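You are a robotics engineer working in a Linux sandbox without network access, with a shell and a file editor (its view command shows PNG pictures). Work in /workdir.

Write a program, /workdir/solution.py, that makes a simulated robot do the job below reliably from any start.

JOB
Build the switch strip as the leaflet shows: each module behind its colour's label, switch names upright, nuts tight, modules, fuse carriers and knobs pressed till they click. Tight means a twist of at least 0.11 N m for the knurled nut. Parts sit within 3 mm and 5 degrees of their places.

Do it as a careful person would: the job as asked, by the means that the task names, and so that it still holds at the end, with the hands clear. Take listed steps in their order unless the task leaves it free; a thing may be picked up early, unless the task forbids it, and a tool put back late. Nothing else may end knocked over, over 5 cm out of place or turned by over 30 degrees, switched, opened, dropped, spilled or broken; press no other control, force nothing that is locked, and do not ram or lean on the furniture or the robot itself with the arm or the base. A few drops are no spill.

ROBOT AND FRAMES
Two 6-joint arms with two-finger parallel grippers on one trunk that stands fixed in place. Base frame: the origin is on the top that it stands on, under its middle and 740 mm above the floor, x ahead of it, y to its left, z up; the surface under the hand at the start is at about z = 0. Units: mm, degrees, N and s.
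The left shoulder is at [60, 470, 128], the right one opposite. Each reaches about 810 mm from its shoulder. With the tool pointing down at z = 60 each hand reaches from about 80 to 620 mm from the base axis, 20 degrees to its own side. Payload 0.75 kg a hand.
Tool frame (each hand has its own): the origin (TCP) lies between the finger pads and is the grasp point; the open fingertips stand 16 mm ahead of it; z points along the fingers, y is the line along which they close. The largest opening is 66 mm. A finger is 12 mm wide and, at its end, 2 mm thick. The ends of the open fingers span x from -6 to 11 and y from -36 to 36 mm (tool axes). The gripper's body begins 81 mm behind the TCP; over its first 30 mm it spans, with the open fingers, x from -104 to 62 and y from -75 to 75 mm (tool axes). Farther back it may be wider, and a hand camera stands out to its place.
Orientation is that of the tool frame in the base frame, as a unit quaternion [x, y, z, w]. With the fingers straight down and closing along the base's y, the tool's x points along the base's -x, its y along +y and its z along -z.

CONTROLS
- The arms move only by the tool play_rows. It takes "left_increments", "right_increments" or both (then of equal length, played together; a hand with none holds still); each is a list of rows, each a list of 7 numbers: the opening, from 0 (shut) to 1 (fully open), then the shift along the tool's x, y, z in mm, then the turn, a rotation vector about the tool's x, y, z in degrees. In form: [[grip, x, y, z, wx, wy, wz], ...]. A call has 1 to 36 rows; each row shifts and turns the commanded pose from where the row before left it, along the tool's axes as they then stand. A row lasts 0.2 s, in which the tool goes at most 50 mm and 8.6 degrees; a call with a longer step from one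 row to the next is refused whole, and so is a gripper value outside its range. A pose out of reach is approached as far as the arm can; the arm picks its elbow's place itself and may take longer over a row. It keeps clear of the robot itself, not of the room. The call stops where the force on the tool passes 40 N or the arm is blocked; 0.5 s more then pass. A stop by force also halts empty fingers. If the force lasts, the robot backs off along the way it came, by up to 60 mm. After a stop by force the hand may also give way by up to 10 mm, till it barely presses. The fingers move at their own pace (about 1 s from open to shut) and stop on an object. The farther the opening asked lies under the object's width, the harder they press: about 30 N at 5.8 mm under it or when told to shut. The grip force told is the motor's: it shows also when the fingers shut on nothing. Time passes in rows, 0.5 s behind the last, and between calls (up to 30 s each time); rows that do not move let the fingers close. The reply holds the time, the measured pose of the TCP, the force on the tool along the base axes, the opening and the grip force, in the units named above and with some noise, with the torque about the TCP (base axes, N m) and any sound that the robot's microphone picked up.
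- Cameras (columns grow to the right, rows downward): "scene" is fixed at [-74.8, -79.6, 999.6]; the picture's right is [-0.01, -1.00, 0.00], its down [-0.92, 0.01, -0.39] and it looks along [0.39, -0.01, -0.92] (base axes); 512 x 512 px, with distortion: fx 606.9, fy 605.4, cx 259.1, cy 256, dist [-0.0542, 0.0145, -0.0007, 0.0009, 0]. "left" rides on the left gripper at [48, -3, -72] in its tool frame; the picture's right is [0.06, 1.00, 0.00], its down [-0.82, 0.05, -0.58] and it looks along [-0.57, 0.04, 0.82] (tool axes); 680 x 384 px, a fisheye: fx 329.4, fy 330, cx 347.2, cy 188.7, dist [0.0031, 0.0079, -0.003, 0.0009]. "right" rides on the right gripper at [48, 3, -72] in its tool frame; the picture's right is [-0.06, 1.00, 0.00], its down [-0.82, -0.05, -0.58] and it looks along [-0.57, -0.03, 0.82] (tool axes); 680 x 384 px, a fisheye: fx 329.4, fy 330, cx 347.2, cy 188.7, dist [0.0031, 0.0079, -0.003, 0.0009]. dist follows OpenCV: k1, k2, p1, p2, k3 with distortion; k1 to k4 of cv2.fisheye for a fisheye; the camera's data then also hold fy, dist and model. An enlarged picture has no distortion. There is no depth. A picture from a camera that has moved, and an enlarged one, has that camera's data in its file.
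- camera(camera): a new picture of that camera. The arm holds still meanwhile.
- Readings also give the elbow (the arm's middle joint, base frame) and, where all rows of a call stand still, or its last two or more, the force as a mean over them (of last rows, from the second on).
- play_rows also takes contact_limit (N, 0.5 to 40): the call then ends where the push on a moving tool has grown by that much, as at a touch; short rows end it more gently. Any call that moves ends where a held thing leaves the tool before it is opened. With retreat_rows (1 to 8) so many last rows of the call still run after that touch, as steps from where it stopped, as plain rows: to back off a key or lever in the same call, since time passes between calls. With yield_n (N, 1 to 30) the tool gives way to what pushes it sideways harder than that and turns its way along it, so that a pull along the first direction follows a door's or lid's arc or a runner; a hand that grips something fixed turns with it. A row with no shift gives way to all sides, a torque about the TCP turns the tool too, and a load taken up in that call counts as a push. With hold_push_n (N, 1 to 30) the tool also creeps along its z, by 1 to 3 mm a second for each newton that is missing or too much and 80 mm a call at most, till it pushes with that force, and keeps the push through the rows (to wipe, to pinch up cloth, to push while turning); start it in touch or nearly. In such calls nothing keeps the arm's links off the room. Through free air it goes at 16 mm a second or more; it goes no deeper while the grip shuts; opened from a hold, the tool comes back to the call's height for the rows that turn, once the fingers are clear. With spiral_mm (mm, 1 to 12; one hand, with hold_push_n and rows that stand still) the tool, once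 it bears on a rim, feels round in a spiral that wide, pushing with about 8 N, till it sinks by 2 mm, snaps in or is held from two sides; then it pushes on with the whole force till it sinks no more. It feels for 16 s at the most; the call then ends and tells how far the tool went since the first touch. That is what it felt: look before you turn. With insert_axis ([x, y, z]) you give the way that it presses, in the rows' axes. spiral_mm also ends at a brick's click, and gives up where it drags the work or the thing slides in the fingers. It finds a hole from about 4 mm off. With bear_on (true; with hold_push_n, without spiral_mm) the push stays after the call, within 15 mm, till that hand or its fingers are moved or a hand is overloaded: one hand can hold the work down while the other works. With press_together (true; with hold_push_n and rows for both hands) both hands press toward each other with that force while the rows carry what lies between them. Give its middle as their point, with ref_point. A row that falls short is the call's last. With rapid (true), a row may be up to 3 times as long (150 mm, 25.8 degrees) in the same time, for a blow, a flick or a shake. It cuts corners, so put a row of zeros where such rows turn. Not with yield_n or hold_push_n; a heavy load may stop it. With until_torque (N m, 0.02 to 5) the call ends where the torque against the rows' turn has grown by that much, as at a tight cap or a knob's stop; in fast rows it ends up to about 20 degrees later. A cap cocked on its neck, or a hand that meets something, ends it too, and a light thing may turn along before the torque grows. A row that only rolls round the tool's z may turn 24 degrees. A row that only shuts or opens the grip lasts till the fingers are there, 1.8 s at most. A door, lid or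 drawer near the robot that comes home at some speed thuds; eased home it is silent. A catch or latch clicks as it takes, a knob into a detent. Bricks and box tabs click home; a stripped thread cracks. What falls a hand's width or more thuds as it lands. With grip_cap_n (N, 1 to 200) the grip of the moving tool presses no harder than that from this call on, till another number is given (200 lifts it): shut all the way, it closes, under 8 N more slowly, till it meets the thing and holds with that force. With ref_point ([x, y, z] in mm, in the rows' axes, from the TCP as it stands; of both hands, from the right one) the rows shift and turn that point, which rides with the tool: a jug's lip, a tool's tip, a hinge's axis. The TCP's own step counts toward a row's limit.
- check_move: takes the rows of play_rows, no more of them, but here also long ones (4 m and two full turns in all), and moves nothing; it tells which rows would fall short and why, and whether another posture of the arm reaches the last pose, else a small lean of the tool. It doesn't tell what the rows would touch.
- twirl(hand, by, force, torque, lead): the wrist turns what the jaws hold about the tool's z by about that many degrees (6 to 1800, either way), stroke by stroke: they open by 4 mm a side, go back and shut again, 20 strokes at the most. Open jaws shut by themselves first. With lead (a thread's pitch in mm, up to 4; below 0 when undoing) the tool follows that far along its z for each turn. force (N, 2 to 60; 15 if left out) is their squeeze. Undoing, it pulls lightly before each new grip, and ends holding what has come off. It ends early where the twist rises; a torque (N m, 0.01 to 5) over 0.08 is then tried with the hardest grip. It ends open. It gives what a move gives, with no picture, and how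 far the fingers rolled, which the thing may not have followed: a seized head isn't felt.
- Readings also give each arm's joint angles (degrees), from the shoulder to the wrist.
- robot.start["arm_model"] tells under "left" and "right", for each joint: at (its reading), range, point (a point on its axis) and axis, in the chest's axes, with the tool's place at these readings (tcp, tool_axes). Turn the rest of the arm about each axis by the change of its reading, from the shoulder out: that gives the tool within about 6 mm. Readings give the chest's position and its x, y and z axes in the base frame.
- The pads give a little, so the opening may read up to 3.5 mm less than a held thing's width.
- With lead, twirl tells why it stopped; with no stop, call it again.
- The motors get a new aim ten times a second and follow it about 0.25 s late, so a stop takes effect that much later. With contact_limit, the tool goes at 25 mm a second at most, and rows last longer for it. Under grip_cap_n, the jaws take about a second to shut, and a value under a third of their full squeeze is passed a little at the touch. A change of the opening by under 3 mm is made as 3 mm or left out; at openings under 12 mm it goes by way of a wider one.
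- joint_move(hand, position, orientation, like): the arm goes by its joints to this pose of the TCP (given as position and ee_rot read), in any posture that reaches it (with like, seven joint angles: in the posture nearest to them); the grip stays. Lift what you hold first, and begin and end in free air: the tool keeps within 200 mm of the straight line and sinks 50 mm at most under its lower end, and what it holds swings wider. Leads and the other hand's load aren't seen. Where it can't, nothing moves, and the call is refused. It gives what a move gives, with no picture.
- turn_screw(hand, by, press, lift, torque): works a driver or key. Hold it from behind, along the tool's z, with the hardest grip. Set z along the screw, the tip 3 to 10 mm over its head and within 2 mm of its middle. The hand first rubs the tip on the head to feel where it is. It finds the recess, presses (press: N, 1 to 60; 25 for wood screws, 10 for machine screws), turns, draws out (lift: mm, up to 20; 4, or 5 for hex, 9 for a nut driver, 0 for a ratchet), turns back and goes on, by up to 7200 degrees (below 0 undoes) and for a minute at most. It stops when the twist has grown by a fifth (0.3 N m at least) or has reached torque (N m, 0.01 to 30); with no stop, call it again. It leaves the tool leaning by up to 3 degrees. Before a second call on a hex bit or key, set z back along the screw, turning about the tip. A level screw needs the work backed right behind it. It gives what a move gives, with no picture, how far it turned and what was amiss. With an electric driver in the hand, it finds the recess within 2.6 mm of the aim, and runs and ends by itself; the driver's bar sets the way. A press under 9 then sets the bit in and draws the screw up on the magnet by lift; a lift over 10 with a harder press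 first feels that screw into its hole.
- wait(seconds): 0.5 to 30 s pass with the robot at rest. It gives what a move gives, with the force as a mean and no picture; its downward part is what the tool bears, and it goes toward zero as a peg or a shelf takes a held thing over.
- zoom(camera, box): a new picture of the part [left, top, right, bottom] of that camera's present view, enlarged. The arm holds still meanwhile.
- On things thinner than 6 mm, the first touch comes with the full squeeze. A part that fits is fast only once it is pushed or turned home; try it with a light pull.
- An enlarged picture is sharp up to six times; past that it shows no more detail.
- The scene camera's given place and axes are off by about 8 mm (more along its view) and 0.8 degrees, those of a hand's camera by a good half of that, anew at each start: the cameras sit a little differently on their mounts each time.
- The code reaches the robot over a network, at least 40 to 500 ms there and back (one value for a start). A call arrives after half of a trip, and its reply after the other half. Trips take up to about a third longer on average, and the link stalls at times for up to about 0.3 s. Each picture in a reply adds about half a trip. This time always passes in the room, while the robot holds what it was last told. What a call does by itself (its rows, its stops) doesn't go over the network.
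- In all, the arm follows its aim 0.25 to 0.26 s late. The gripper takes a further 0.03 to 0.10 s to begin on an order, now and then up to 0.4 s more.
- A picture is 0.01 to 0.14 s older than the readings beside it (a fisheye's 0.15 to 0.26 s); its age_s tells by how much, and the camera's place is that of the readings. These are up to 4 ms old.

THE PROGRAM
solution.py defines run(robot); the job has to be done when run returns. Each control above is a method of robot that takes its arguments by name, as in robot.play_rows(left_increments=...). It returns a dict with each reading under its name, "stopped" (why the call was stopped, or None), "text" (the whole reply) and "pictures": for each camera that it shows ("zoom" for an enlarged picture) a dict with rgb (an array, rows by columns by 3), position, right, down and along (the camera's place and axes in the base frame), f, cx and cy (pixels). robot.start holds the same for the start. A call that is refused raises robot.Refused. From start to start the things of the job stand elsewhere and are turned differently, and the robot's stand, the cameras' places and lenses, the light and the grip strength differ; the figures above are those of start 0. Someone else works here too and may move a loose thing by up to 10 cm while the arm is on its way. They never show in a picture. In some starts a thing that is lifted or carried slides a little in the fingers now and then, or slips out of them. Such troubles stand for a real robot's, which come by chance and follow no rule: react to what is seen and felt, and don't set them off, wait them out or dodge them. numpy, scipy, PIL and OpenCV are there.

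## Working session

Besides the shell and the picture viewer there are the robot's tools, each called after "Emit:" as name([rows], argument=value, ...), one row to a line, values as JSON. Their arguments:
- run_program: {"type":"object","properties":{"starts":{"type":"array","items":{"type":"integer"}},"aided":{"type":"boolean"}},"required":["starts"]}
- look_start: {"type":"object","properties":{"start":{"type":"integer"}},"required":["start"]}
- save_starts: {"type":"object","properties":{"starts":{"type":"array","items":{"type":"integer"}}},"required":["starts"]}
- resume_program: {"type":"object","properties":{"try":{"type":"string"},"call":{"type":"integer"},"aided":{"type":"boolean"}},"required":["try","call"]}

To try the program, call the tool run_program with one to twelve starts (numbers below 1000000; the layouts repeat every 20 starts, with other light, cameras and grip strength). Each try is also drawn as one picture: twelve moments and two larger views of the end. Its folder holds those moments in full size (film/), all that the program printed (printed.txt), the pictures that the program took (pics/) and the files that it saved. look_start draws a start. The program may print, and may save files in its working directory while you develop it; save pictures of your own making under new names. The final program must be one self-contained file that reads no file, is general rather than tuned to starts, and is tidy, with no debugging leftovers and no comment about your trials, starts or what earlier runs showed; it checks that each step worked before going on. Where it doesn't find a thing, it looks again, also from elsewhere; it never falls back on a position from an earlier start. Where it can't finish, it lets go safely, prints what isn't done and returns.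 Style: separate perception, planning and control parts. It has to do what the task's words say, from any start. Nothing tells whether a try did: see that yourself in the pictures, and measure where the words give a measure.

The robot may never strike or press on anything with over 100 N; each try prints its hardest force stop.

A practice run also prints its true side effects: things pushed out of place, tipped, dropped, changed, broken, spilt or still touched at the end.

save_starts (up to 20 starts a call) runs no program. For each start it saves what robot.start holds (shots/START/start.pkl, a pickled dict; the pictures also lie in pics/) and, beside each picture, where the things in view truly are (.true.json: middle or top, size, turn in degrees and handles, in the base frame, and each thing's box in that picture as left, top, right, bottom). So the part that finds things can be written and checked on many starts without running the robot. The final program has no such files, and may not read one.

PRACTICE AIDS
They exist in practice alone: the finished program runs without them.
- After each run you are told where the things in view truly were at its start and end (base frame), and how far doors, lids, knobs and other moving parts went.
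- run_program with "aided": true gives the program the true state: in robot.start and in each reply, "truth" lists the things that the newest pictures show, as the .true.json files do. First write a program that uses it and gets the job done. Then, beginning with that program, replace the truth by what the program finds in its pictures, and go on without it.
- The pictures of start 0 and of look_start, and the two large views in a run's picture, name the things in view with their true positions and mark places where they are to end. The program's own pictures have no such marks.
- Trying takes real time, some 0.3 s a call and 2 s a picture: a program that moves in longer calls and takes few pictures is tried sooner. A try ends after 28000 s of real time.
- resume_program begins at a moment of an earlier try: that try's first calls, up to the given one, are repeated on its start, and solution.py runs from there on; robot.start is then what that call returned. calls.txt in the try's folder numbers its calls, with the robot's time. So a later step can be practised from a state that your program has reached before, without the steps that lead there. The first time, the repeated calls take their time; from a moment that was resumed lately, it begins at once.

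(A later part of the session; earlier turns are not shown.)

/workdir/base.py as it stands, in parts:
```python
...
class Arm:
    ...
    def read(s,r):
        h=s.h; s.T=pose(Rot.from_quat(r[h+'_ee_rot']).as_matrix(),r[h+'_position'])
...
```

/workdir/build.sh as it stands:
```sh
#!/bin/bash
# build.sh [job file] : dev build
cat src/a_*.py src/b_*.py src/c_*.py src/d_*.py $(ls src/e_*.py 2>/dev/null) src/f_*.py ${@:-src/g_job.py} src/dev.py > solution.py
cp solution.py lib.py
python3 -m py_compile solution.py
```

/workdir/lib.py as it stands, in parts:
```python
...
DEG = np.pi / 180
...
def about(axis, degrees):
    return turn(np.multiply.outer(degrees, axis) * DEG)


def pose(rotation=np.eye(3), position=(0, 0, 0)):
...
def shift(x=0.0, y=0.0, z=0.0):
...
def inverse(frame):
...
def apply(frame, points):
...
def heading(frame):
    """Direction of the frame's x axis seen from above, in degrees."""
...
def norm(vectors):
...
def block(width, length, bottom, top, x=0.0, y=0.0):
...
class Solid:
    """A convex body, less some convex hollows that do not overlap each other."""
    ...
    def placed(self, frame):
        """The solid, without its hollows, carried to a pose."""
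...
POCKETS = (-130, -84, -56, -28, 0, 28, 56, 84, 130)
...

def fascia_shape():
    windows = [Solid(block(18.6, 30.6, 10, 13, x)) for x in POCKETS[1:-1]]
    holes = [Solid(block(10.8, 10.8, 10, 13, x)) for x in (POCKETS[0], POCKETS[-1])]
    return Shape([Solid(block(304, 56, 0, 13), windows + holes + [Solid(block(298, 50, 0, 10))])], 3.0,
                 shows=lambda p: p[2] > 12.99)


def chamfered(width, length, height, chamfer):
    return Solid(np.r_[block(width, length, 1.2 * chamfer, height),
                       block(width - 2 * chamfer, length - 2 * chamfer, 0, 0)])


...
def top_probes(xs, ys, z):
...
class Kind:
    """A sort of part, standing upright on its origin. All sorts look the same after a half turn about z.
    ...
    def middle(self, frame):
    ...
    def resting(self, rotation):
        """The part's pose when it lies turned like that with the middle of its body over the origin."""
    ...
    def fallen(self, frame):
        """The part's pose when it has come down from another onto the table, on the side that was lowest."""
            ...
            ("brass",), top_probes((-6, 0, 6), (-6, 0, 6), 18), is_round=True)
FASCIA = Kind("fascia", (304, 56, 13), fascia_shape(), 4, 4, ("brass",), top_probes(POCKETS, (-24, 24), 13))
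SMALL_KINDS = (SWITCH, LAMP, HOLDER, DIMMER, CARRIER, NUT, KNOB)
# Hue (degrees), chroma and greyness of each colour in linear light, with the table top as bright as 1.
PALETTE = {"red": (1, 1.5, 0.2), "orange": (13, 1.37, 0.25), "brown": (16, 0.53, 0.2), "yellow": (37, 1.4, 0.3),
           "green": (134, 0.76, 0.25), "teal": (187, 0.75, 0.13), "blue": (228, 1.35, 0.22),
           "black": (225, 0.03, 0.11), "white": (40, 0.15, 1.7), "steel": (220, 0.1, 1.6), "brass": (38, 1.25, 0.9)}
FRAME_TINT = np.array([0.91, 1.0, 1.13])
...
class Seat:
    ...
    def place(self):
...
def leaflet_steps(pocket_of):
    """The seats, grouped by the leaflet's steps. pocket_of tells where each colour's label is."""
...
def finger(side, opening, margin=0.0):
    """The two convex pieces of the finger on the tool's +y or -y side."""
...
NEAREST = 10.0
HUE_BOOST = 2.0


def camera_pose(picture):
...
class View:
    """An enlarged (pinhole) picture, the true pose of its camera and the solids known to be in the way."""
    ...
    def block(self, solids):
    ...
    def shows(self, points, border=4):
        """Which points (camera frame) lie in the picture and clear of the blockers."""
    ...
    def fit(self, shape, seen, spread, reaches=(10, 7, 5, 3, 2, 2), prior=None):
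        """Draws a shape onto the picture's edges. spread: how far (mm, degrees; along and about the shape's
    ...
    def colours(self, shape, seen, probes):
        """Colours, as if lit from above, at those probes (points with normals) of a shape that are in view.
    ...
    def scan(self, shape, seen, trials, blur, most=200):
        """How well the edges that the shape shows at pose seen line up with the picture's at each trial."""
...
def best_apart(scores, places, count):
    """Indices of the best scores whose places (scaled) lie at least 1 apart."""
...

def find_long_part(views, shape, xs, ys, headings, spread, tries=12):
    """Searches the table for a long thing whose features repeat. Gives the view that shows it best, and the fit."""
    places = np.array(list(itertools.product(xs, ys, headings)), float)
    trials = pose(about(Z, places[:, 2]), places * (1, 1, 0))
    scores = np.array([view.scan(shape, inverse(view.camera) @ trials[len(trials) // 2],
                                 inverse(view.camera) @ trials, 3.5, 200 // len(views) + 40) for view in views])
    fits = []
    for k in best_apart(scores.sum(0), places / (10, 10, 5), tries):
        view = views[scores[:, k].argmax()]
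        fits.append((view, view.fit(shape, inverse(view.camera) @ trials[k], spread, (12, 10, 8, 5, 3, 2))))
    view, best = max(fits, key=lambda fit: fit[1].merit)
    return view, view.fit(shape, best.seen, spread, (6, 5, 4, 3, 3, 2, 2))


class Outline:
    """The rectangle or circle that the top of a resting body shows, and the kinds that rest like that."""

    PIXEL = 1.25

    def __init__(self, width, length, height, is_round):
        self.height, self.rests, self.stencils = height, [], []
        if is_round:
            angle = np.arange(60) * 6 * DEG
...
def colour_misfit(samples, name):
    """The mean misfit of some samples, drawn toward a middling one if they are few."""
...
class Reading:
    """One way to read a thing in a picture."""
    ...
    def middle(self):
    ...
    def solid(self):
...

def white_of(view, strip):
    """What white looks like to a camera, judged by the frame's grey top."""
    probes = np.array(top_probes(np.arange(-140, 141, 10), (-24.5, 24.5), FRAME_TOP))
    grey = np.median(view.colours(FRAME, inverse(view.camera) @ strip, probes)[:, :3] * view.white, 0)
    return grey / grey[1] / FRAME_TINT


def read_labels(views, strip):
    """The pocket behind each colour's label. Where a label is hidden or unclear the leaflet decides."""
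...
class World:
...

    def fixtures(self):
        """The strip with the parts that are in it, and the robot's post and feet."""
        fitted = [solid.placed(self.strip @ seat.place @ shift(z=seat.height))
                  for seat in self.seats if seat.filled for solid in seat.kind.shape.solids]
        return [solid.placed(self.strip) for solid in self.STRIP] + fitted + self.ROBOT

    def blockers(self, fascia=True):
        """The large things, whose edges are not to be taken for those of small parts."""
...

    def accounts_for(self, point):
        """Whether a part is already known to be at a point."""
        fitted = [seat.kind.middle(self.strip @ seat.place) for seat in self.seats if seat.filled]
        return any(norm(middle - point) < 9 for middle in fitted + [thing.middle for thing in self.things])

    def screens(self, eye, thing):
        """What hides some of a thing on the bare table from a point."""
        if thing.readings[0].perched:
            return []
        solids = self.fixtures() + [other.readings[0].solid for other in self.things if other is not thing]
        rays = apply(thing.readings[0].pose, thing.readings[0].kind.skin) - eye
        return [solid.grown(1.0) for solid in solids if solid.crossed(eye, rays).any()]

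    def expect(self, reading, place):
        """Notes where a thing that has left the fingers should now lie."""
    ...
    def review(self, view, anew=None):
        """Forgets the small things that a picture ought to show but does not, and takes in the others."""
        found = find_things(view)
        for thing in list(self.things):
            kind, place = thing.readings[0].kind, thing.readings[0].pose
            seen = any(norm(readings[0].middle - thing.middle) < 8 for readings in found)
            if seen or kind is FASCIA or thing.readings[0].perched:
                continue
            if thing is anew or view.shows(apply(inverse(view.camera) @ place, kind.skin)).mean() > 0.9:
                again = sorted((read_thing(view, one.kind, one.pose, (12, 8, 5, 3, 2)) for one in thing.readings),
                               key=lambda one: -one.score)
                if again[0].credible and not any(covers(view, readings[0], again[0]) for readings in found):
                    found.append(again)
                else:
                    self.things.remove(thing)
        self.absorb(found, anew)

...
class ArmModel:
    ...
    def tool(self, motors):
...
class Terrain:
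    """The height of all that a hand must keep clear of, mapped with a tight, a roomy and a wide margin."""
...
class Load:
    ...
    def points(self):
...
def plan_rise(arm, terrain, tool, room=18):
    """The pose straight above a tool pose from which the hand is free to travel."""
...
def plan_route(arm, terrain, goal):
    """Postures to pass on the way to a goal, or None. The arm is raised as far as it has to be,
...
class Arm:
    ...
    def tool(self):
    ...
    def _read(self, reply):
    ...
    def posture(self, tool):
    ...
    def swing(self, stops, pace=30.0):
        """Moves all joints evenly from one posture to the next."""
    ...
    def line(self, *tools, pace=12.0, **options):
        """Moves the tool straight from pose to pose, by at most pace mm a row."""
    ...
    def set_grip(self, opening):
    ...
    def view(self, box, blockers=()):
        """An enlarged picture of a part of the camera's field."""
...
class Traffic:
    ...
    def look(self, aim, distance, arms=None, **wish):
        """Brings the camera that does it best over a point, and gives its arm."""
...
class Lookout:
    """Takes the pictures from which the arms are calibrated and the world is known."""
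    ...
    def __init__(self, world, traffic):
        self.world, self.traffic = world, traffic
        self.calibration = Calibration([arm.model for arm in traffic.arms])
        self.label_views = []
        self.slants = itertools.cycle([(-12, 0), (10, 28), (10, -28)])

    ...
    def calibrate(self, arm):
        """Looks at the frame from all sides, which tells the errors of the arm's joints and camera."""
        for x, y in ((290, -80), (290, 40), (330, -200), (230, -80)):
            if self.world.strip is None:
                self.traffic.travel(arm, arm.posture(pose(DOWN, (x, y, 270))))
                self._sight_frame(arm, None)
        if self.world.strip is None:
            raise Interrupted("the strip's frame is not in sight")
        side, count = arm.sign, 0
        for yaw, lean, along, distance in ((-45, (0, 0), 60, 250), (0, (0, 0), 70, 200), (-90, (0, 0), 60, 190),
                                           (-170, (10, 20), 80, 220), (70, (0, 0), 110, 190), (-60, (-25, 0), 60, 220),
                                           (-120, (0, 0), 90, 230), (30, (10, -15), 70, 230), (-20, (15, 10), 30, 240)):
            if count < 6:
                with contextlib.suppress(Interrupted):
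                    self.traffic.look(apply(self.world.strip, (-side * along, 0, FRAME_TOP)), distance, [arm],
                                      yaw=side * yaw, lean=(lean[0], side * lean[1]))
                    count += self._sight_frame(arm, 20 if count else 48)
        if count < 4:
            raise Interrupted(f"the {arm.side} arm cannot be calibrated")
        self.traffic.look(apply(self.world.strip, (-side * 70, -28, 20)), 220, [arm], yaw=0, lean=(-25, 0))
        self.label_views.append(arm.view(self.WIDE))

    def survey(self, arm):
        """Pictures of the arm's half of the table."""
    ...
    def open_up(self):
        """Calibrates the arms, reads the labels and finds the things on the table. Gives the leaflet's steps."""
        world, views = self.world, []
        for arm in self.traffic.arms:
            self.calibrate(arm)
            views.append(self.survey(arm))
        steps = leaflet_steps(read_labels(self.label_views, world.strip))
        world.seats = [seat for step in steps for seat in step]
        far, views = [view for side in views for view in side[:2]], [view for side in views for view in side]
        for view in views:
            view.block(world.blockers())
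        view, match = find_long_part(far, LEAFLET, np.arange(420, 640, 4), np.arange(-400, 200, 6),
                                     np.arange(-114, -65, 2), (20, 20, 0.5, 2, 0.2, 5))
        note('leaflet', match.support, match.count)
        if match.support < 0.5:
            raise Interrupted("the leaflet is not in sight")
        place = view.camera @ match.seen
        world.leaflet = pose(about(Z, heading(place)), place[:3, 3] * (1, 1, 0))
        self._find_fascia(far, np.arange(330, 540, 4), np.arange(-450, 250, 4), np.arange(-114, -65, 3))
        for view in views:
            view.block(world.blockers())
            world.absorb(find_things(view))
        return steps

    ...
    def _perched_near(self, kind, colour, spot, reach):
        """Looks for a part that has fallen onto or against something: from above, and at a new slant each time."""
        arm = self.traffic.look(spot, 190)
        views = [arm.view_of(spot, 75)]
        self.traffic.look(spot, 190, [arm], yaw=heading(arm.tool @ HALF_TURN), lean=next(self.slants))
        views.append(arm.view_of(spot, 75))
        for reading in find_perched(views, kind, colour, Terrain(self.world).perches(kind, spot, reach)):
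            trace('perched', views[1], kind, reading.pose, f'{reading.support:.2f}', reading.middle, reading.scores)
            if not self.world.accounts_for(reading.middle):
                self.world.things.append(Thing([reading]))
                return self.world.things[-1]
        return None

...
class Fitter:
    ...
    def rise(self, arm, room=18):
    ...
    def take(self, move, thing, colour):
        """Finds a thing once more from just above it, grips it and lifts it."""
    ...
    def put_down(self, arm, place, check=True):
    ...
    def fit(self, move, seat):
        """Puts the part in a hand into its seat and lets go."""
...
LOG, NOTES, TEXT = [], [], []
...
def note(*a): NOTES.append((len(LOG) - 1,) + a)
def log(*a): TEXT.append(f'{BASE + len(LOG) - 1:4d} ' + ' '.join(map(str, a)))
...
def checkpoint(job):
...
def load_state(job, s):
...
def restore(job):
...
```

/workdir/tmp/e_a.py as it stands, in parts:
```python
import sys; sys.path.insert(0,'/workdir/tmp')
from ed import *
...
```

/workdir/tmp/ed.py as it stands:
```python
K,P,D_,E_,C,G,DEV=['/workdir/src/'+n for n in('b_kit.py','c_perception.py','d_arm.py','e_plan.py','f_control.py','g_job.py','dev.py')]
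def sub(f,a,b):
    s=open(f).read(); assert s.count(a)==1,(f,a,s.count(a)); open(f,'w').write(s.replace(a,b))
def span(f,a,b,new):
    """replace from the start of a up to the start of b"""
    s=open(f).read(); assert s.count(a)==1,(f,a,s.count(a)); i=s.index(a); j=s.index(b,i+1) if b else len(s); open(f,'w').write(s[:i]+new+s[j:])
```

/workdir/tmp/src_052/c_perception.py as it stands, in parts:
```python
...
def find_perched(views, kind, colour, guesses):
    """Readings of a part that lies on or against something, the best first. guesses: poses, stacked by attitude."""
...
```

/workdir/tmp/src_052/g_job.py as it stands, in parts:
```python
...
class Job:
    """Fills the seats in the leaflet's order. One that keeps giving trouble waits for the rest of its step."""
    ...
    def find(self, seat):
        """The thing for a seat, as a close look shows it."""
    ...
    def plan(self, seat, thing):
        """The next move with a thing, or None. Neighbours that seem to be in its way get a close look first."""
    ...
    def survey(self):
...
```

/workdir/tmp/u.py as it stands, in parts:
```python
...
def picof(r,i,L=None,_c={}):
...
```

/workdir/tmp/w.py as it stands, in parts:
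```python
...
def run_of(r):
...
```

```bash
cd /workdir && cat > tmp/e_b.py <<'EOF'
import sys; sys.path.insert(0,'/workdir/tmp')
from ed import *
sub(K,'"orange": (13, 1.37, 0.25)','"orange": (13, 1.7, 0.28)')
sub(K,'"steel": (220, 0.1, 1.6), "brass": (38, 1.25, 0.9)','"steel": (220, 0.1, 1.9), "brass": (38, 1.35, 0.95)')
sub(C,'''        self.label_views = []
''','')
sub(C,'''        self.traffic.look(apply(self.world.strip, (-side * 70, -28, 20)), 220, [arm], yaw=0, lean=(-25, 0))
        self.label_views.append(arm.view(self.WIDE))

''','''
    def view_labels(self, arm):
        self.traffic.look(apply(self.world.strip, (-arm.sign * 70, -28, 20)), 220, [arm], yaw=0, lean=(-25, 0))
        return arm.view(self.WIDE)

''')
sub(C,'''        world, views = self.world, []
        for arm in self.traffic.arms:
            self.calibrate(arm)
            views.append(self.survey(arm))
        steps = leaflet_steps(read_labels(self.label_views, world.strip))
''','''        world, labels, views = self.world, [], []
        for arm in self.traffic.arms:
            self.calibrate(arm)
        for arm in reversed(self.traffic.arms):
            labels.append(self.view_labels(arm))
            views.append(self.survey(arm))
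        steps = leaflet_steps(read_labels(labels, world.strip))
''')
sub(P,'''            if thing is anew or view.shows(apply(inverse(view.camera) @ place, kind.skin)).mean() > 0.9:
''','''            if thing is anew or view.shows(apply(inverse(view.camera) @ place, kind.skin)).all():
''')
sub(P,'''    def fixtures(self):
        """The strip with the parts that are in it, and the robot's post and feet."""
        fitted = [solid.placed(self.strip @ seat.place @ shift(z=seat.height))
                  for seat in self.seats if seat.filled for solid in seat.kind.shape.solids]
        return [solid.placed(self.strip) for solid in self.STRIP] + fitted + self.ROBOT
''','''    def fitted(self):
        return [solid.placed(self.strip @ seat.place @ shift(z=seat.height))
                for seat in self.seats if seat.filled for solid in seat.kind.shape.solids]

    def fixtures(self):
        """The strip with the parts that are in it, and the robot's post and feet."""
        return [solid.placed(self.strip) for solid in self.STRIP] + self.fitted() + self.ROBOT
''')
span(P,'    def accounts_for(self, point):','    def screens(','''    def accounts_for(self, reading):
        """Whether a part that is already known takes up the place of a reading."""
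        middles = [seat.kind.middle(self.strip @ seat.place) for seat in self.seats if seat.filled]
        middles += [thing.middle for thing in self.things]
        belly = np.r_[reading.middle - Z * reading.kind.size.min() / 4, 1]
        return (any(norm(middle - reading.middle) < 9 for middle in middles)
                or any((solid.planes @ belly).max() < -1 for solid in self.fitted()))

''')
sub(C,'if not self.world.accounts_for(reading.middle):','if not self.world.accounts_for(reading):')
EOF
python3 tmp/e_b.py && cat > tmp/j_fdrop.py <<'EOF'


def run(robot):
    """drops the fascia part of the way to its seat, pictures it, and fetches it back by the truth"""
    job = Job(robot); restore(job); w = job.world
    share, extra = map(float, open('/workdir/tmp/fdrop.txt').read().split())
    seat = job.steps[3][0]
    while True:
        thing = job.find(seat); move = job.plan(seat, thing); arm = move.arm
        job.fitter.take(move, thing, seat.colour)
        if move.is_final: break
        job.fitter.put_down(arm, move.target)
    goal = arm.posture(plan_rise(arm, Terrain(w), move.target @ inverse(arm.load.held)))
    route = [arm.motors] + plan_route(arm, Terrain(w), goal)
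    path = np.vstack([np.linspace(a, b, 30) for a, b in zip(route, route[1:])])
    mids = np.array([FASCIA.middle(t @ arm.load.held) for t in arm.model.tool(path)])
    print('way', mids[::15].round().tolist())
    k = np.argmin(np.abs(mids[:, 0] - move.target[0, 3] - share))
    arm.swing([*route[1:k // 30 + 1], path[k]], 22)
    if extra: arm.line(shift(y=extra) @ arm.tool)
    print('at', FASCIA.middle(arm.tool @ arm.load.held))
    load, arm.load = arm.load, None
    arm.set_grip(66)
    w.expect(load.reading, FASCIA.fallen(arm.tool @ load.held))
    job.fitter.rise(arm)
    checkpoint(job)
    spot = w.things[-1].middle
    for lean in ((18, 0), (-12, 0), (10, 28)):
        a = job.traffic.look(spot, 300, yaw=0, lean=lean); a.view(Lookout.WIDE); note('fview', spot)
    print([t for t in LOG[-1][2].get('truth', []) if 'fascia' in t['name']])
EOF
./build.sh src/g_job.py tmp/j_fdrop.py; echo "45 0" > tmp/fdrop.txt; echo "053_start220 522" > resume.txt
```

```text
(no output)
```

Emit:
resume_program(try="053_start220", call=522, aided=true)

```text
start 220: the program ran to its end; ended at 1436 s after 20 calls; force stops 0; side effects: none; picture: runs/054_start220/film.png
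truly, at the start (base frame, mm): brass fascia middle [446.0, -132.0, 7.0], turned -89.0 degrees; red switch module middle [432.0, -339.0, 20.0], turned -100.0 degrees; yellow switch module middle [363.0, 101.0, 20.0], turned -115.0 degrees; blue switch module middle [139.0, 102.0, 20.0], turned -93.0 degrees; green switch module middle [254.0, 78.0, 20.0], turned -85.0 degrees; white pilot lamp middle [327.0, -411.0, 12.0], turned 113.0 degrees; orange fuse holder middle [284.0, 201.0, 12.0], turned 50.0 degrees; brown fuse holder middle [206.0, -229.0, 12.0], turned -44.0 degrees; black dimmer module middle [138.0, -285.0, 30.0], turned -119.0 degrees; teal dimmer module middle [415.0, 177.0, 12.0], turned -7.0 degrees; orange fuse carrier middle [311.0, -299.0, 14.0], turned -55.0 degrees; brown fuse carrier middle [298.0, -228.0, 14.0], turned -125.0 degrees; knurled nut middle [287.0, -6.0, 5.0], turned -113.0 degrees; knurled nut middle [293.0, -75.0, 5.0], turned -108.0 degrees; dimmer knob middle [292.0, -156.0, 9.0], turned -111.0 degrees; dimmer knob middle [231.0, 2.0, 9.0], turned -82.0 degrees
truly, at the end (base frame, mm): brass fascia middle [456.0, -107.0, 7.0], turned -86.0 degrees; red switch module middle [350.0, -16.0, 28.0], turned -90.0 degrees; yellow switch module middle [350.0, -44.0, 28.0], turned -90.0 degrees; blue switch module middle [350.0, -156.0, 28.0], turned -91.0 degrees; green switch module middle [350.0, -184.0, 28.0], turned -90.0 degrees; white pilot lamp middle [350.0, -100.0, 28.0], turned 90.0 degrees; orange fuse holder middle [350.0, -72.0, 26.0], turned -90.0 degrees; brown fuse holder middle [350.0, -128.0, 26.0], turned -90.0 degrees; black dimmer module middle [350.0, 30.0, 38.0], turned -90.0 degrees; teal dimmer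 module middle [350.0, -230.0, 38.0], turned -90.0 degrees; orange fuse carrier middle [311.0, -299.0, 14.0], turned -55.0 degrees; brown fuse carrier middle [298.0, -228.0, 14.0], turned -125.0 degrees; knurled nut middle [287.0, -6.0, 5.0], turned -113.0 degrees; knurled nut middle [293.0, -75.0, 5.0], turned -108.0 degrees; dimmer knob middle [292.0, -156.0, 9.0], turned -111.0 degrees; dimmer knob middle [231.0, 2.0, 9.0], turned -82.0 degrees
way [[442.0, -139.0, 24.0], [447.0, -135.0, 58.0], [449.0, -133.0, 90.0], [397.0, -114.0, 113.0], [349.0, -104.0, 132.0], [348.0, -104.0, 111.0]]
at [ 392.7 -113.4  109.5]
[{'name': 'brass fascia', 'centre': [456.0, -107.0, 7.0], 'size': [304.0, 56.0, 13.0], 'yaw': -86.0, 'tilt': 180, 'foot_top_z': [0.0, 13.0]}]
cpu 2
```

```bash
cd /workdir && cat > tmp/a7.py <<'EOF'
import pickle,os,numpy as np
np.set_printoptions(precision=0,suppress=True)
n=0
for r in sorted(os.listdir('runs')):
    f=f'runs/{r}/log.pkl'
    if r<'025' or not os.path.exists(f): continue
    L=pickle.load(open(f,'rb'))[0]; n+=len(L)>700
    for i,(name,kw,rep) in enumerate(L):
        if 'left the tool' in (rep.get('stopped') or ''):
            s='left' if 'left_increments' in kw else 'right'
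            j=i
            while j>0 and not(L[j][0]=='play_rows' and s+'_increments' in L[j][1] and L[j][1][s+'_increments'][0][0]>0): j-=1
            g=L[j+1][2]
            if s+'_position' not in g: continue
            d=np.array(rep[s+'_position'])-g[s+'_position']
            print(r[:3],r[9:],'w%.0f'%g[s+'_opening'],'call+%d'%(i-j-1),'t%.1f'%(rep['clock']-g['clock']),'dxy%.0f dz%.0f'%(np.hypot(*d[:2]),d[2]),end=' | ')
print(n)
EOF
python3 tmp/a7.py
```

```text
028 20 w22 call+1 t4.2 dxy14 dz2 | 028 20 w21 call+1 t3.5 dxy14 dz1 | 028 20 w21 call+1 t2.8 dxy14 dz1 | 029 1 w22 call+1 t11.3 dxy13 dz3 | 030 4 w36 call+2 t4.4 dxy11 dz120 | 030 5 w22 call+1 t4.5 dxy15 dz0 | 030 7 w22 call+1 t10.1 dxy13 dz2 | 030 7 w26 call+1 t1.9 dxy2 dz21 | 033 11 w39 call+2 t5.7 dxy126 dz89 | 033 11 w39 call+2 t4.7 dxy27 dz90 | 034 12 w26 call+1 t2.4 dxy1 dz59 | 034 14 w39 call+2 t3.4 dxy10 dz73 | 035 0 w39 call+2 t5.9 dxy173 dz87 | 035 16 w56 call+33 t135.5 dxy11 dz84 | 035 18 w39 call+1 t2.0 dxy1 dz21 | 035 18 w56 call+2 t3.9 dxy6 dz95 | 045 101 w22 call+1 t9.9 dxy13 dz1 | 045 104 w39 call+1 t1.9 dxy0 dz20 | 045 104 w39 call+2 t3.8 dxy20 dz90 | 045 104 w21 call+1 t8.6 dxy14 dz4 | 047 108 w39 call+2 t6.8 dxy214 dz100 | 047 112 w39 call+2 t5.8 dxy144 dz88 | 047 119 w26 call+2 t4.3 dxy10 dz79 | 049 112 w36 call+2 t2.7 dxy1 dz18 | 049 112 w39 call+2 t4.3 dxy7 dz114 | 051 111 w39 call+2 t7.3 dxy246 dz61 | 051 111 w21 call+1 t12.5 dxy10 dz4 | 051 114 w39 call+2 t3.5 dxy6 dz79 | 051 114 w39 call+1 t2.1 dxy0 dz19 | 051 114 w56 call+2 t4.9 dxy2 dz184 | 051 115 w39 call+2 t5.8 dxy162 dz93 | 051 118 w39 call+2 t4.6 dxy60 dz111 | 053 212 w26 call+1 t2.6 dxy1 dz65 | 053 214 w21 call+1 t8.9 dxy13 dz3 | 053 214 w22 call+1 t12.5 dxy14 dz2 | 053 217 w22 call+1 t12.1 dxy14 dz2 | 52
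```

```bash
cd /workdir && echo "20 0" > tmp/fdrop.txt
```

```text
(no output)
```

Emit:
resume_program(try="053_start220", call=522, aided=true)

```text
start 220: the program ran to its end; ended at 1436 s after 20 calls; force stops 0; side effects: none; picture: runs/055_start220/film.png
truly, at the start (base frame, mm): brass fascia middle [446.0, -132.0, 7.0], turned -89.0 degrees; red switch module middle [432.0, -339.0, 20.0], turned -100.0 degrees; yellow switch module middle [363.0, 101.0, 20.0], turned -115.0 degrees; blue switch module middle [139.0, 102.0, 20.0], turned -93.0 degrees; green switch module middle [254.0, 78.0, 20.0], turned -85.0 degrees; white pilot lamp middle [327.0, -411.0, 12.0], turned 113.0 degrees; orange fuse holder middle [284.0, 201.0, 12.0], turned 50.0 degrees; brown fuse holder middle [206.0, -229.0, 12.0], turned -44.0 degrees; black dimmer module middle [138.0, -285.0, 30.0], turned -119.0 degrees; teal dimmer module middle [415.0, 177.0, 12.0], turned -7.0 degrees; orange fuse carrier middle [311.0, -299.0, 14.0], turned -55.0 degrees; brown fuse carrier middle [298.0, -228.0, 14.0], turned -125.0 degrees; knurled nut middle [287.0, -6.0, 5.0], turned -113.0 degrees; knurled nut middle [293.0, -75.0, 5.0], turned -108.0 degrees; dimmer knob middle [292.0, -156.0, 9.0], turned -111.0 degrees; dimmer knob middle [231.0, 2.0, 9.0], turned -82.0 degrees
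truly, at the end (base frame, mm): brass fascia middle [446.0, -99.0, 7.0], turned -83.0 degrees; red switch module middle [350.0, -16.0, 28.0], turned -90.0 degrees; yellow switch module middle [350.0, -44.0, 28.0], turned -90.0 degrees; blue switch module middle [350.0, -156.0, 28.0], turned -91.0 degrees; green switch module middle [350.0, -184.0, 28.0], turned -90.0 degrees; white pilot lamp middle [350.0, -100.0, 28.0], turned 90.0 degrees; orange fuse holder middle [350.0, -72.0, 26.0], turned -90.0 degrees; brown fuse holder middle [350.0, -128.0, 26.0], turned -90.0 degrees; black dimmer module middle [350.0, 30.0, 38.0], turned -90.0 degrees; teal dimmer module middle [350.0, -230.0, 38.0], turned -90.0 degrees; orange fuse carrier middle [311.0, -299.0, 14.0], turned -55.0 degrees; brown fuse carrier middle [298.0, -228.0, 14.0], turned -125.0 degrees; knurled nut middle [287.0, -6.0, 5.0], turned -113.0 degrees; knurled nut middle [293.0, -75.0, 5.0], turned -108.0 degrees; dimmer knob middle [292.0, -156.0, 9.0], turned -111.0 degrees; dimmer knob middle [231.0, 2.0, 9.0], turned -82.0 degrees
way [[442.0, -139.0, 24.0], [447.0, -135.0, 58.0], [449.0, -133.0, 90.0], [397.0, -114.0, 113.0], [349.0, -104.0, 132.0], [348.0, -104.0, 111.0]]
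at [ 365.9 -107.9  121.2]
[{'name': 'brass fascia', 'centre': [446.0, -99.0, 7.0], 'size': [304.0, 56.0, 13.0], 'yaw': -83.0, 'tilt': 180, 'foot_top_z': [0.0, 13.0]}]
cpu 2
```

```bash
cd /workdir && echo "3 0" > tmp/fdrop.txt
```

```text
(no output)
```

Emit:
resume_program(try="053_start220", call=522, aided=true)

```text
start 220: the program ran to its end; ended at 1439 s after 21 calls; force stops 0; side effects: none; picture: runs/056_start220/film.png
truly, at the start (base frame, mm): brass fascia middle [446.0, -132.0, 7.0], turned -89.0 degrees; red switch module middle [432.0, -339.0, 20.0], turned -100.0 degrees; yellow switch module middle [363.0, 101.0, 20.0], turned -115.0 degrees; blue switch module middle [139.0, 102.0, 20.0], turned -93.0 degrees; green switch module middle [254.0, 78.0, 20.0], turned -85.0 degrees; white pilot lamp middle [327.0, -411.0, 12.0], turned 113.0 degrees; orange fuse holder middle [284.0, 201.0, 12.0], turned 50.0 degrees; brown fuse holder middle [206.0, -229.0, 12.0], turned -44.0 degrees; black dimmer module middle [138.0, -285.0, 30.0], turned -119.0 degrees; teal dimmer module middle [415.0, 177.0, 12.0], turned -7.0 degrees; orange fuse carrier middle [311.0, -299.0, 14.0], turned -55.0 degrees; brown fuse carrier middle [298.0, -228.0, 14.0], turned -125.0 degrees; knurled nut middle [287.0, -6.0, 5.0], turned -113.0 degrees; knurled nut middle [293.0, -75.0, 5.0], turned -108.0 degrees; dimmer knob middle [292.0, -156.0, 9.0], turned -111.0 degrees; dimmer knob middle [231.0, 2.0, 9.0], turned -82.0 degrees
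truly, at the end (base frame, mm): brass fascia middle [359.0, -100.0, 51.0], turned -94.0 degrees; red switch module middle [350.0, -16.0, 28.0], turned -90.0 degrees; yellow switch module middle [350.0, -44.0, 28.0], turned -90.0 degrees; blue switch module middle [350.0, -156.0, 28.0], turned -91.0 degrees; green switch module middle [350.0, -184.0, 28.0], turned -90.0 degrees; white pilot lamp middle [350.0, -100.0, 28.0], turned 90.0 degrees; orange fuse holder middle [350.0, -72.0, 26.0], turned -90.0 degrees; brown fuse holder middle [350.0, -128.0, 26.0], turned -90.0 degrees; black dimmer module middle [350.0, 30.0, 38.0], turned -90.0 degrees; teal dimmer module middle [350.0, -230.0, 38.0], turned -90.0 degrees; orange fuse carrier middle [311.0, -299.0, 14.0], turned -55.0 degrees; brown fuse carrier middle [298.0, -228.0, 14.0], turned -125.0 degrees; knurled nut middle [287.0, -6.0, 5.0], turned -113.0 degrees; knurled nut middle [293.0, -75.0, 5.0], turned -108.0 degrees; dimmer knob middle [292.0, -156.0, 9.0], turned -111.0 degrees; dimmer knob middle [231.0, 2.0, 9.0], turned -82.0 degrees
way [[440.0, -141.0, 27.0], [445.0, -138.0, 61.0], [447.0, -136.0, 93.0], [397.0, -116.0, 114.0], [349.0, -104.0, 132.0], [348.0, -104.0, 111.0]]
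at [ 350.9 -107.5  125. ]
[{'name': 'brass fascia', 'centre': [359.0, -100.0, 51.0], 'size': [304.0, 56.0, 13.0], 'yaw': -94.0, 'tilt': 5, 'foot_top_z': [30.0, 72.0]}]
cpu 2
```

```bash
cd /workdir && echo "33 0" > tmp/fdrop.txt
```

```text
(no output)
```

Emit:
resume_program(try="053_start220", call=522, aided=true)

```text
start 220: the program ran to its end; ended at 1437 s after 20 calls; force stops 0; side effects: none; picture: runs/057_start220/film.png
truly, at the start (base frame, mm): brass fascia middle [446.0, -132.0, 7.0], turned -89.0 degrees; red switch module middle [432.0, -339.0, 20.0], turned -100.0 degrees; yellow switch module middle [363.0, 101.0, 20.0], turned -115.0 degrees; blue switch module middle [139.0, 102.0, 20.0], turned -93.0 degrees; green switch module middle [254.0, 78.0, 20.0], turned -85.0 degrees; white pilot lamp middle [327.0, -411.0, 12.0], turned 113.0 degrees; orange fuse holder middle [284.0, 201.0, 12.0], turned 50.0 degrees; brown fuse holder middle [206.0, -229.0, 12.0], turned -44.0 degrees; black dimmer module middle [138.0, -285.0, 30.0], turned -119.0 degrees; teal dimmer module middle [415.0, 177.0, 12.0], turned -7.0 degrees; orange fuse carrier middle [311.0, -299.0, 14.0], turned -55.0 degrees; brown fuse carrier middle [298.0, -228.0, 14.0], turned -125.0 degrees; knurled nut middle [287.0, -6.0, 5.0], turned -113.0 degrees; knurled nut middle [293.0, -75.0, 5.0], turned -108.0 degrees; dimmer knob middle [292.0, -156.0, 9.0], turned -111.0 degrees; dimmer knob middle [231.0, 2.0, 9.0], turned -82.0 degrees
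truly, at the end (base frame, mm): brass fascia middle [473.0, -110.0, 7.0], turned -83.0 degrees; red switch module middle [350.0, -16.0, 28.0], turned -90.0 degrees; yellow switch module middle [350.0, -44.0, 28.0], turned -90.0 degrees; blue switch module middle [350.0, -156.0, 28.0], turned -91.0 degrees; green switch module middle [350.0, -184.0, 28.0], turned -90.0 degrees; white pilot lamp middle [350.0, -100.0, 28.0], turned 90.0 degrees; orange fuse holder middle [350.0, -72.0, 26.0], turned -90.0 degrees; brown fuse holder middle [350.0, -128.0, 26.0], turned -90.0 degrees; black dimmer module middle [350.0, 30.0, 38.0], turned -89.0 degrees; teal dimmer module middle [350.0, -230.0, 38.0], turned -90.0 degrees; orange fuse carrier middle [311.0, -299.0, 14.0], turned -55.0 degrees; brown fuse carrier middle [298.0, -228.0, 14.0], turned -125.0 degrees; knurled nut middle [287.0, -6.0, 5.0], turned -113.0 degrees; knurled nut middle [293.0, -75.0, 5.0], turned -108.0 degrees; dimmer knob middle [292.0, -156.0, 9.0], turned -111.0 degrees; dimmer knob middle [231.0, 2.0, 9.0], turned -82.0 degrees
way [[442.0, -140.0, 23.0], [448.0, -135.0, 69.0], [451.0, -133.0, 112.0], [398.0, -115.0, 123.0], [349.0, -104.0, 132.0], [348.0, -104.0, 111.0]]
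at [ 379.7 -110.7  123.1]
[{'name': 'brass fascia', 'centre': [473.0, -110.0, 7.0], 'size': [304.0, 56.0, 13.0], 'yaw': -83.0, 'tilt': 180, 'foot_top_z': [0.0, 13.0]}]
cpu 2
```

```bash
cd /workdir; python3 - <<'EOF'
import cv2,glob,numpy as np
ims=[]
for r,k in(('054',0),('057',1),('056',0),('056',2)):
    f=sorted(glob.glob(f'runs/{r}_start220/pics/*_zoom.png'),key=lambda f:int(f.split('/')[-1].split('_')[0]))[-3+k]
    ims.append(cv2.resize(cv2.imread(f),(600,383)))
cv2.imwrite('tmp/a2.png',np.vstack([np.hstack(ims[:2]),np.hstack(ims[2:])]))
EOF
```

```text
(no output)
```

View /workdir/tmp/a2.png

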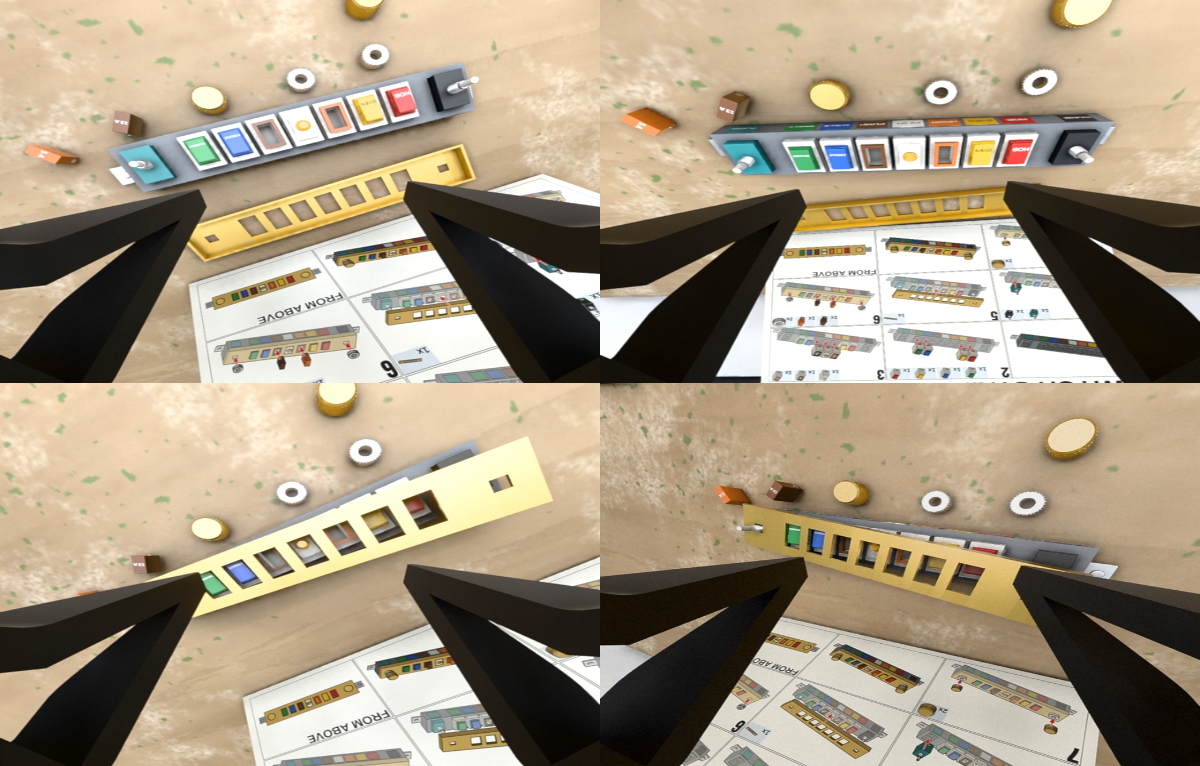

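```bash
cd /workdir && cp -r src tmp/src_054 && cat > tmp/e_c.py <<'EOF'
import sys; sys.path.insert(0,'/workdir/tmp')
from ed import *
span(K,'def fascia_shape():','def chamfered(','''class FasciaShape(Shape):
    """A shallow shell with windows. Seen from its face, only the edges of that face stand out."""

    def __init__(self):
        windows = [Solid(block(18.6, 30.6, 10, 13, x)) for x in POCKETS[1:-1]]
        holes = [Solid(block(10.8, 10.8, 10, 13, x)) for x in (POCKETS[0], POCKETS[-1])]
        super().__init__([Solid(block(304, 56, 0, 13), windows + holes + [Solid(block(298, 50, 0, 10))])], 3.0)

    def seen_from(self, eye):
        index = super().seen_from(eye)
        return index[self.points[index, 2] > 12.99] if eye[2] > 0.6 * abs(eye[1]) else index


''')
sub(K,'''FASCIA = Kind("fascia", (304, 56, 13), fascia_shape(), 4, 4, ("brass",), top_probes(POCKETS, (-24, 24), 13))''',
'''FASCIA = Kind("fascia", (304, 56, 13), FasciaShape(), 4, 4, ("brass",),
              top_probes(POCKETS, (-24, 24), 13) + [(x, y, 10, 0, 0, -1) for x in POCKETS for y in (-19, 19)])''')
span(P,'def find_long_part(','class Outline:','''def find_long_part(views, shape, xs, ys, headings, spread, tries=12, rest=np.eye(4), doubt=lambda view, match: 0):
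    """Searches the table for a long thing whose features repeat. Gives the view that shows it best, and the fit."""
    places = np.array(list(itertools.product(xs, ys, headings)), float)
    trials = pose(about(Z, places[:, 2]), places * (1, 1, 0)) @ rest
    scores = np.array([view.scan(shape, inverse(view.camera) @ trials[len(trials) // 2],
                                 inverse(view.camera) @ trials, 3.5, 200 // len(views) + 40) for view in views])
    fits = []
    for k in best_apart(scores.sum(0), places / (10, 10, 5), tries):
        view = views[scores[:, k].argmax()]
        fits.append((view, view.fit(shape, inverse(view.camera) @ trials[k], spread, (12, 10, 8, 5, 3, 2))))
    view, best = max(fits, key=lambda fit: fit[1].merit - doubt(*fit))
    return view, view.fit(shape, best.seen, spread, (6, 5, 4, 3, 3, 2, 2))


''')
sub(P,'def white_of(view, strip):','''def find_fascia(views, xs, ys, headings, perched=False):
    """A reading of the fascia, or None. It rests on the table on any long side, or is perched at any tilt."""
    def doubt(view, match):
        return 1000 * (colour_misfit(view.colours(FASCIA.shape, match.seen, FASCIA.paint), "brass") > BRASS_LIMIT)

    rests = [FASCIA.resting(about(X, roll)) for roll in (0, 180, 90, -90)]
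    spreads = np.array([(20, 20, 0.5), (0.2, 0.2, 5)])
    if perched:
        rests = [shift(z=lift) @ FASCIA.resting(about(Y, pitch) @ about(X, roll))
                 for roll, lift, pitch in itertools.product(range(0, 360, 30), (0, 35), (0, -5, 5))]
        spreads = np.array([(20, 20, 20), (8, 8, 8)])
    readings = []
    for rest in rests:
        spread = (spreads @ np.abs(rest[:3, :3])).ravel()
        view, match = find_long_part(views, FASCIA.shape, xs, ys, headings, spread, 5 if perched else 12, rest, doubt)
        note('fascia', rest, match.support, match.count, colour_misfit(view.colours(FASCIA.shape, match.seen, FASCIA.paint), "brass"), view.camera @ match.seen)
        if match.support > 0.65 and match.count > 120 and not doubt(view, match):
            readings.append(Reading(FASCIA, view.camera @ match.seen, match.support, {"brass": match.merit}, perched))
    return max(readings, key=lambda reading: reading.score, default=None)


def white_of(view, strip):''')
sub(P,'HUE_BOOST = 2.0\n','HUE_BOOST = 2.0\nBRASS_LIMIT = 4.0\n')
EOF
python3 tmp/e_c.py && ./build.sh && cat > tmp/f0.py <<'EOF'
import sys,time; sys.path.insert(0,'/workdir')
from tmp.w import *
def fv(r,k,blocked):
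    L,N=run_of(r); n=[n for n in N if n[1]=='fview'][k]; i=n[0]
    class R: start=L[0][2]
    job=Job(R); load_state(job,[m[3] for m in N if m[1]=='state' and m[0]<=i][-1])
    arm=[a for a in job.traffic.arms if a.side==L[i][1]['camera']][0]; arm._read(L[i-1][2])
    fingers=[p.placed(arm.tool) for s in(-1,1) for p in finger(s,arm.opening,1.0)]
    return View(picof(r,i),arm.camera,fingers+(job.world.blockers(fascia=False) if blocked else []),arm.white),job,n[2]
def att(p): return 'roll %.0f pitch %.0f'%(np.arctan2(p[2,1],p[2,2])/DEG,np.arcsin(p[2,0])/DEG)
if __name__=='__main__':
  for r,k,per in(('054',0,0),('054',2,0),('055',0,0),('057',0,0),('057',1,0),('056',0,0),('056',0,1),('056',2,1),('054',0,1)):
    v,job,spot=fv(r+'_start220',k,not per); NOTES.clear(); t=time.time(); s=np.arange(-120,121,4) if not per else np.arange(-60,61,5)
    x=find_fascia([v],spot[0]+s,spot[1]+s,-90+(np.arange(-30,31,3) if not per else np.arange(-18,19,3)),per)
    print(r,k,per,'%.0fs'%(time.time()-t),x and (x.middle,round(heading(x.pose)),att(x.pose)))
    print('    ',' | '.join('%s %.2f n%d c%.1f'%(att(n[6]),n[3],n[4],n[5]) for n in sorted(NOTES,key=lambda n:(0.4-n[3])*n[4])[:4]))
EOF
OMP_NUM_THREADS=1 python3 tmp/f0.py
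```

```text
054 0 0 5s (array([ 452.4, -113.2,    6.5]), -87, 'roll -180 pitch -0')
     roll -180 pitch -0 0.71 n969 c2.6 | roll 0 pitch 0 0.56 n439 c5.2 | roll 90 pitch -0 0.45 n143 c2.5 | roll -90 pitch -0 0.43 n157 c2.5
054 2 0 6s None
     roll -180 pitch -0 0.68 n993 c6.9 | roll -0 pitch -0 0.61 n417 c7.0 | roll -90 pitch -0 0.32 n639 c6.2 | roll 90 pitch 0 0.21 n637 c4.0
055 0 0 5s (array([ 442.6, -105.3,    6.7]), -84, 'roll -180 pitch -0')
     roll -180 pitch -0 0.69 n990 c3.6 | roll 0 pitch -0 0.61 n446 c5.3 | roll -90 pitch 0 0.47 n550 c2.5 | roll 90 pitch 0 0.40 n236 c2.5
057 0 0 5s None
     roll -180 pitch -0 0.68 n972 c4.4 | roll -89 pitch 0 0.65 n412 c2.5 | roll 90 pitch -0 0.64 n385 c2.5 | roll 0 pitch -0 0.61 n427 c5.9
057 1 0 6s None
     roll -180 pitch -0 0.65 n705 c8.3 | roll -90 pitch -0 0.52 n656 c3.6 | roll -0 pitch -0 0.58 n375 c8.6 | roll 90 pitch -0 0.51 n365 c8.6
056 0 0 5s (array([365.6, -64.4,   6.5]), -96, 'roll -0 pitch 0')
     roll -0 pitch 0 0.69 n180 c1.2 | roll -90 pitch -0 0.76 n113 c2.5 | roll 90 pitch -0 0.83 n90 c2.5 | roll -180 pitch -0 0.40 n362 c1.2
056 0 1 22s (array([ 356. , -105. ,   51.6]), -95, 'roll -1 pitch -5')
     roll -1 pitch -5 0.95 n424 c1.2 | roll -1 pitch -5 0.95 n424 c1.2 | roll -1 pitch -5 0.95 n424 c1.2 | roll -1 pitch -5 0.95 n424 c1.2
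056 2 1 23s (array([400.7, -71. ,  15. ]), -96, 'roll -67 pitch -4')
     roll -67 pitch -4 0.92 n452 c2.5 | roll -1 pitch -5 0.93 n433 c3.0 | roll -1 pitch -5 0.93 n433 c3.0 | roll -1 pitch -5 0.93 n433 c3.0
054 0 1 21s (array([ 452.5, -113.2,    6.4]), -87, 'roll -180 pitch -0')
     roll -180 pitch -0 0.71 n970 c2.6 | roll -180 pitch -0 0.71 n970 c2.6 | roll -180 pitch -0 0.71 n970 c2.6 | roll -166 pitch 2 0.65 n1023 c2.8
```

```bash
cd /workdir && cp tmp/src_054/c_perception.py src/c_perception.py && python3 - <<'EOF'
import pickle,os,numpy as np
o=[]
for r in sorted(os.listdir('runs')):
    if r[:3] in('045','047','051','053'):
        N=pickle.load(open(f'runs/{r}/log.pkl','rb'))[1]
        o+=[(round(n[2],2),n[3]) for n in N if n[1]=='fascia'][1:]
print(sorted(o))
EOF
cat > tmp/e_c.py <<'EOF'
import sys; sys.path.insert(0,'/workdir/tmp')
from ed import *
sub(P,'def white_of(view, strip):','''def fascia_guesses(place):
    """For each attitude in which the fascia may have come to lie, on the table or on something, poses round a place."""
    steps = np.arange(-100, 101, 5)
    moves = np.array(list(itertools.product(steps, steps, np.arange(-24, 25, 3))))
    spots = pose(about(Z, heading(place) + moves[:, 2]), (place[:3, 3] + moves) * (1, 1, 0))
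    for roll, pitch, lift in itertools.product(range(0, 360, 30), (0, -5, 5), (0, 35)):
        trials = spots @ shift(z=lift) @ FASCIA.resting(about(Y, pitch) @ about(X, roll))
        yield trials[norm(moves).argsort()]


def white_of(view, strip):''')
EOF
python3 tmp/e_c.py && ./build.sh && cat > tmp/f1.py <<'EOF'
import sys,time; sys.path.insert(0,'/workdir')
from tmp.f0 import *
from multiprocessing import Pool
def one(a):
    r,ks=a; vs=[fv(r+'_start220',k,False) for k in ks]; job,spot=vs[0][1:]; vs=[v[0] for v in vs]; t=time.time()
    job.world.things.pop()
    xs=find_perched(vs,FASCIA,'brass',fascia_guesses(pose(job.world.strip[:3,:3],spot)))
    u=[]
    for x in xs:
        if all(norm(x.middle-y.middle)>3 or abs(x.pose[2,2]-y.pose[2,2])>0.1 for y in u): u.append(x)
    return '%s %s %.0fs '%(r,ks,time.time()-t)+' | '.join('%s %s %.2f s%.0f %s'%(x.middle,att(x.pose),x.support,x.score,'ACC'*job.world.accounts_for(x)) for x in u[:3])
with Pool(2) as p: print('\n'.join(p.map(one,[(r,ks) for r in('054','055','056','057') for ks in((0,1),(0,2))],1)))
EOF
OMP_NUM_THREADS=1 python3 tmp/f1.py
```

```text
[(0.98, 424), (0.98, 440), (0.98, 442), (0.98, 448), (0.98, 455), (0.98, 463), (0.98, 463), (0.98, 465), (0.98, 465), (0.98, 468), (0.98, 468), (0.98, 470), (0.98, 496), (0.98, 496), (0.98, 496), (0.98, 496), (0.98, 496), (0.99, 415), (0.99, 421), (0.99, 435), (0.99, 442), (0.99, 443), (0.99, 444), (0.99, 444), (0.99, 446), (0.99, 446), (0.99, 447), (0.99, 447), (0.99, 449), (0.99, 449), (0.99, 453), (0.99, 458), (0.99, 464), (0.99, 464), (0.99, 469), (0.99, 470), (0.99, 471), (0.99, 474), (0.99, 475), (0.99, 476), (0.99, 477), (0.99, 478), (0.99, 487), (0.99, 491), (0.99, 495), (0.99, 496), (0.99, 496), (0.99, 496), (0.99, 496), (0.99, 496), (0.99, 496), (0.99, 496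)]
054 (0, 1) 13s [ 451.4 -112.8   10.4] roll -174 pitch 2 0.65 s617  | [ 453.5 -141.3    8.1] roll 179 pitch -0 0.61 s479  | [453.4 -85.   -4.7] roll 6 pitch -0 0.67 s274 
054 (0, 2) 13s [ 452.6 -113.4    6.8] roll 180 pitch -0 0.70 s818  | [ 451.2 -113.7    9.7] roll -170 pitch -2 0.60 s543  | [ 427.5 -116.5   20.7] roll -78 pitch -0 0.61 s328 
055 (0, 1) 13s [ 442.4 -105.3    8. ] roll -180 pitch 0 0.67 s666  | [ 444.8 -133.3    8.6] roll 179 pitch -0 0.61 s474  | [ 443.7 -105.2   -3.2] roll 5 pitch 0 0.73 s344 
055 (0, 2) 13s [ 442.4 -105.4    8.2] roll 180 pitch -1 0.69 s727  | [ 445.5 -133.2    7.2] roll -180 pitch -1 0.62 s520  | [439.6 -77.5   8.5] roll -180 pitch -2 0.59 s453 
056 (0, 1) 13s [358.7 -77.1  55.3] roll -1 pitch -6 0.81 s498  | [361.2 -49.5  58.1] roll -1 pitch -6 0.74 s400 
056 (0, 2) 12s [ 356.2 -105.    51.6] roll -1 pitch -5 0.94 s709  | [358.8 -77.2  54.4] roll -1 pitch -5 0.81 s536  | [361.3 -49.4  57.1] roll -1 pitch -6 0.76 s441 
057 (0, 1) 12s [ 467.2 -117.5   10.3] roll -172 pitch -0 0.66 s617  | [ 474.8 -144.8    5.5] roll -171 pitch -1 0.61 s456  | [ 471.8 -116.8   -0. ] roll 17 pitch -2 0.70 s288 
057 (0, 2) 13s 
```

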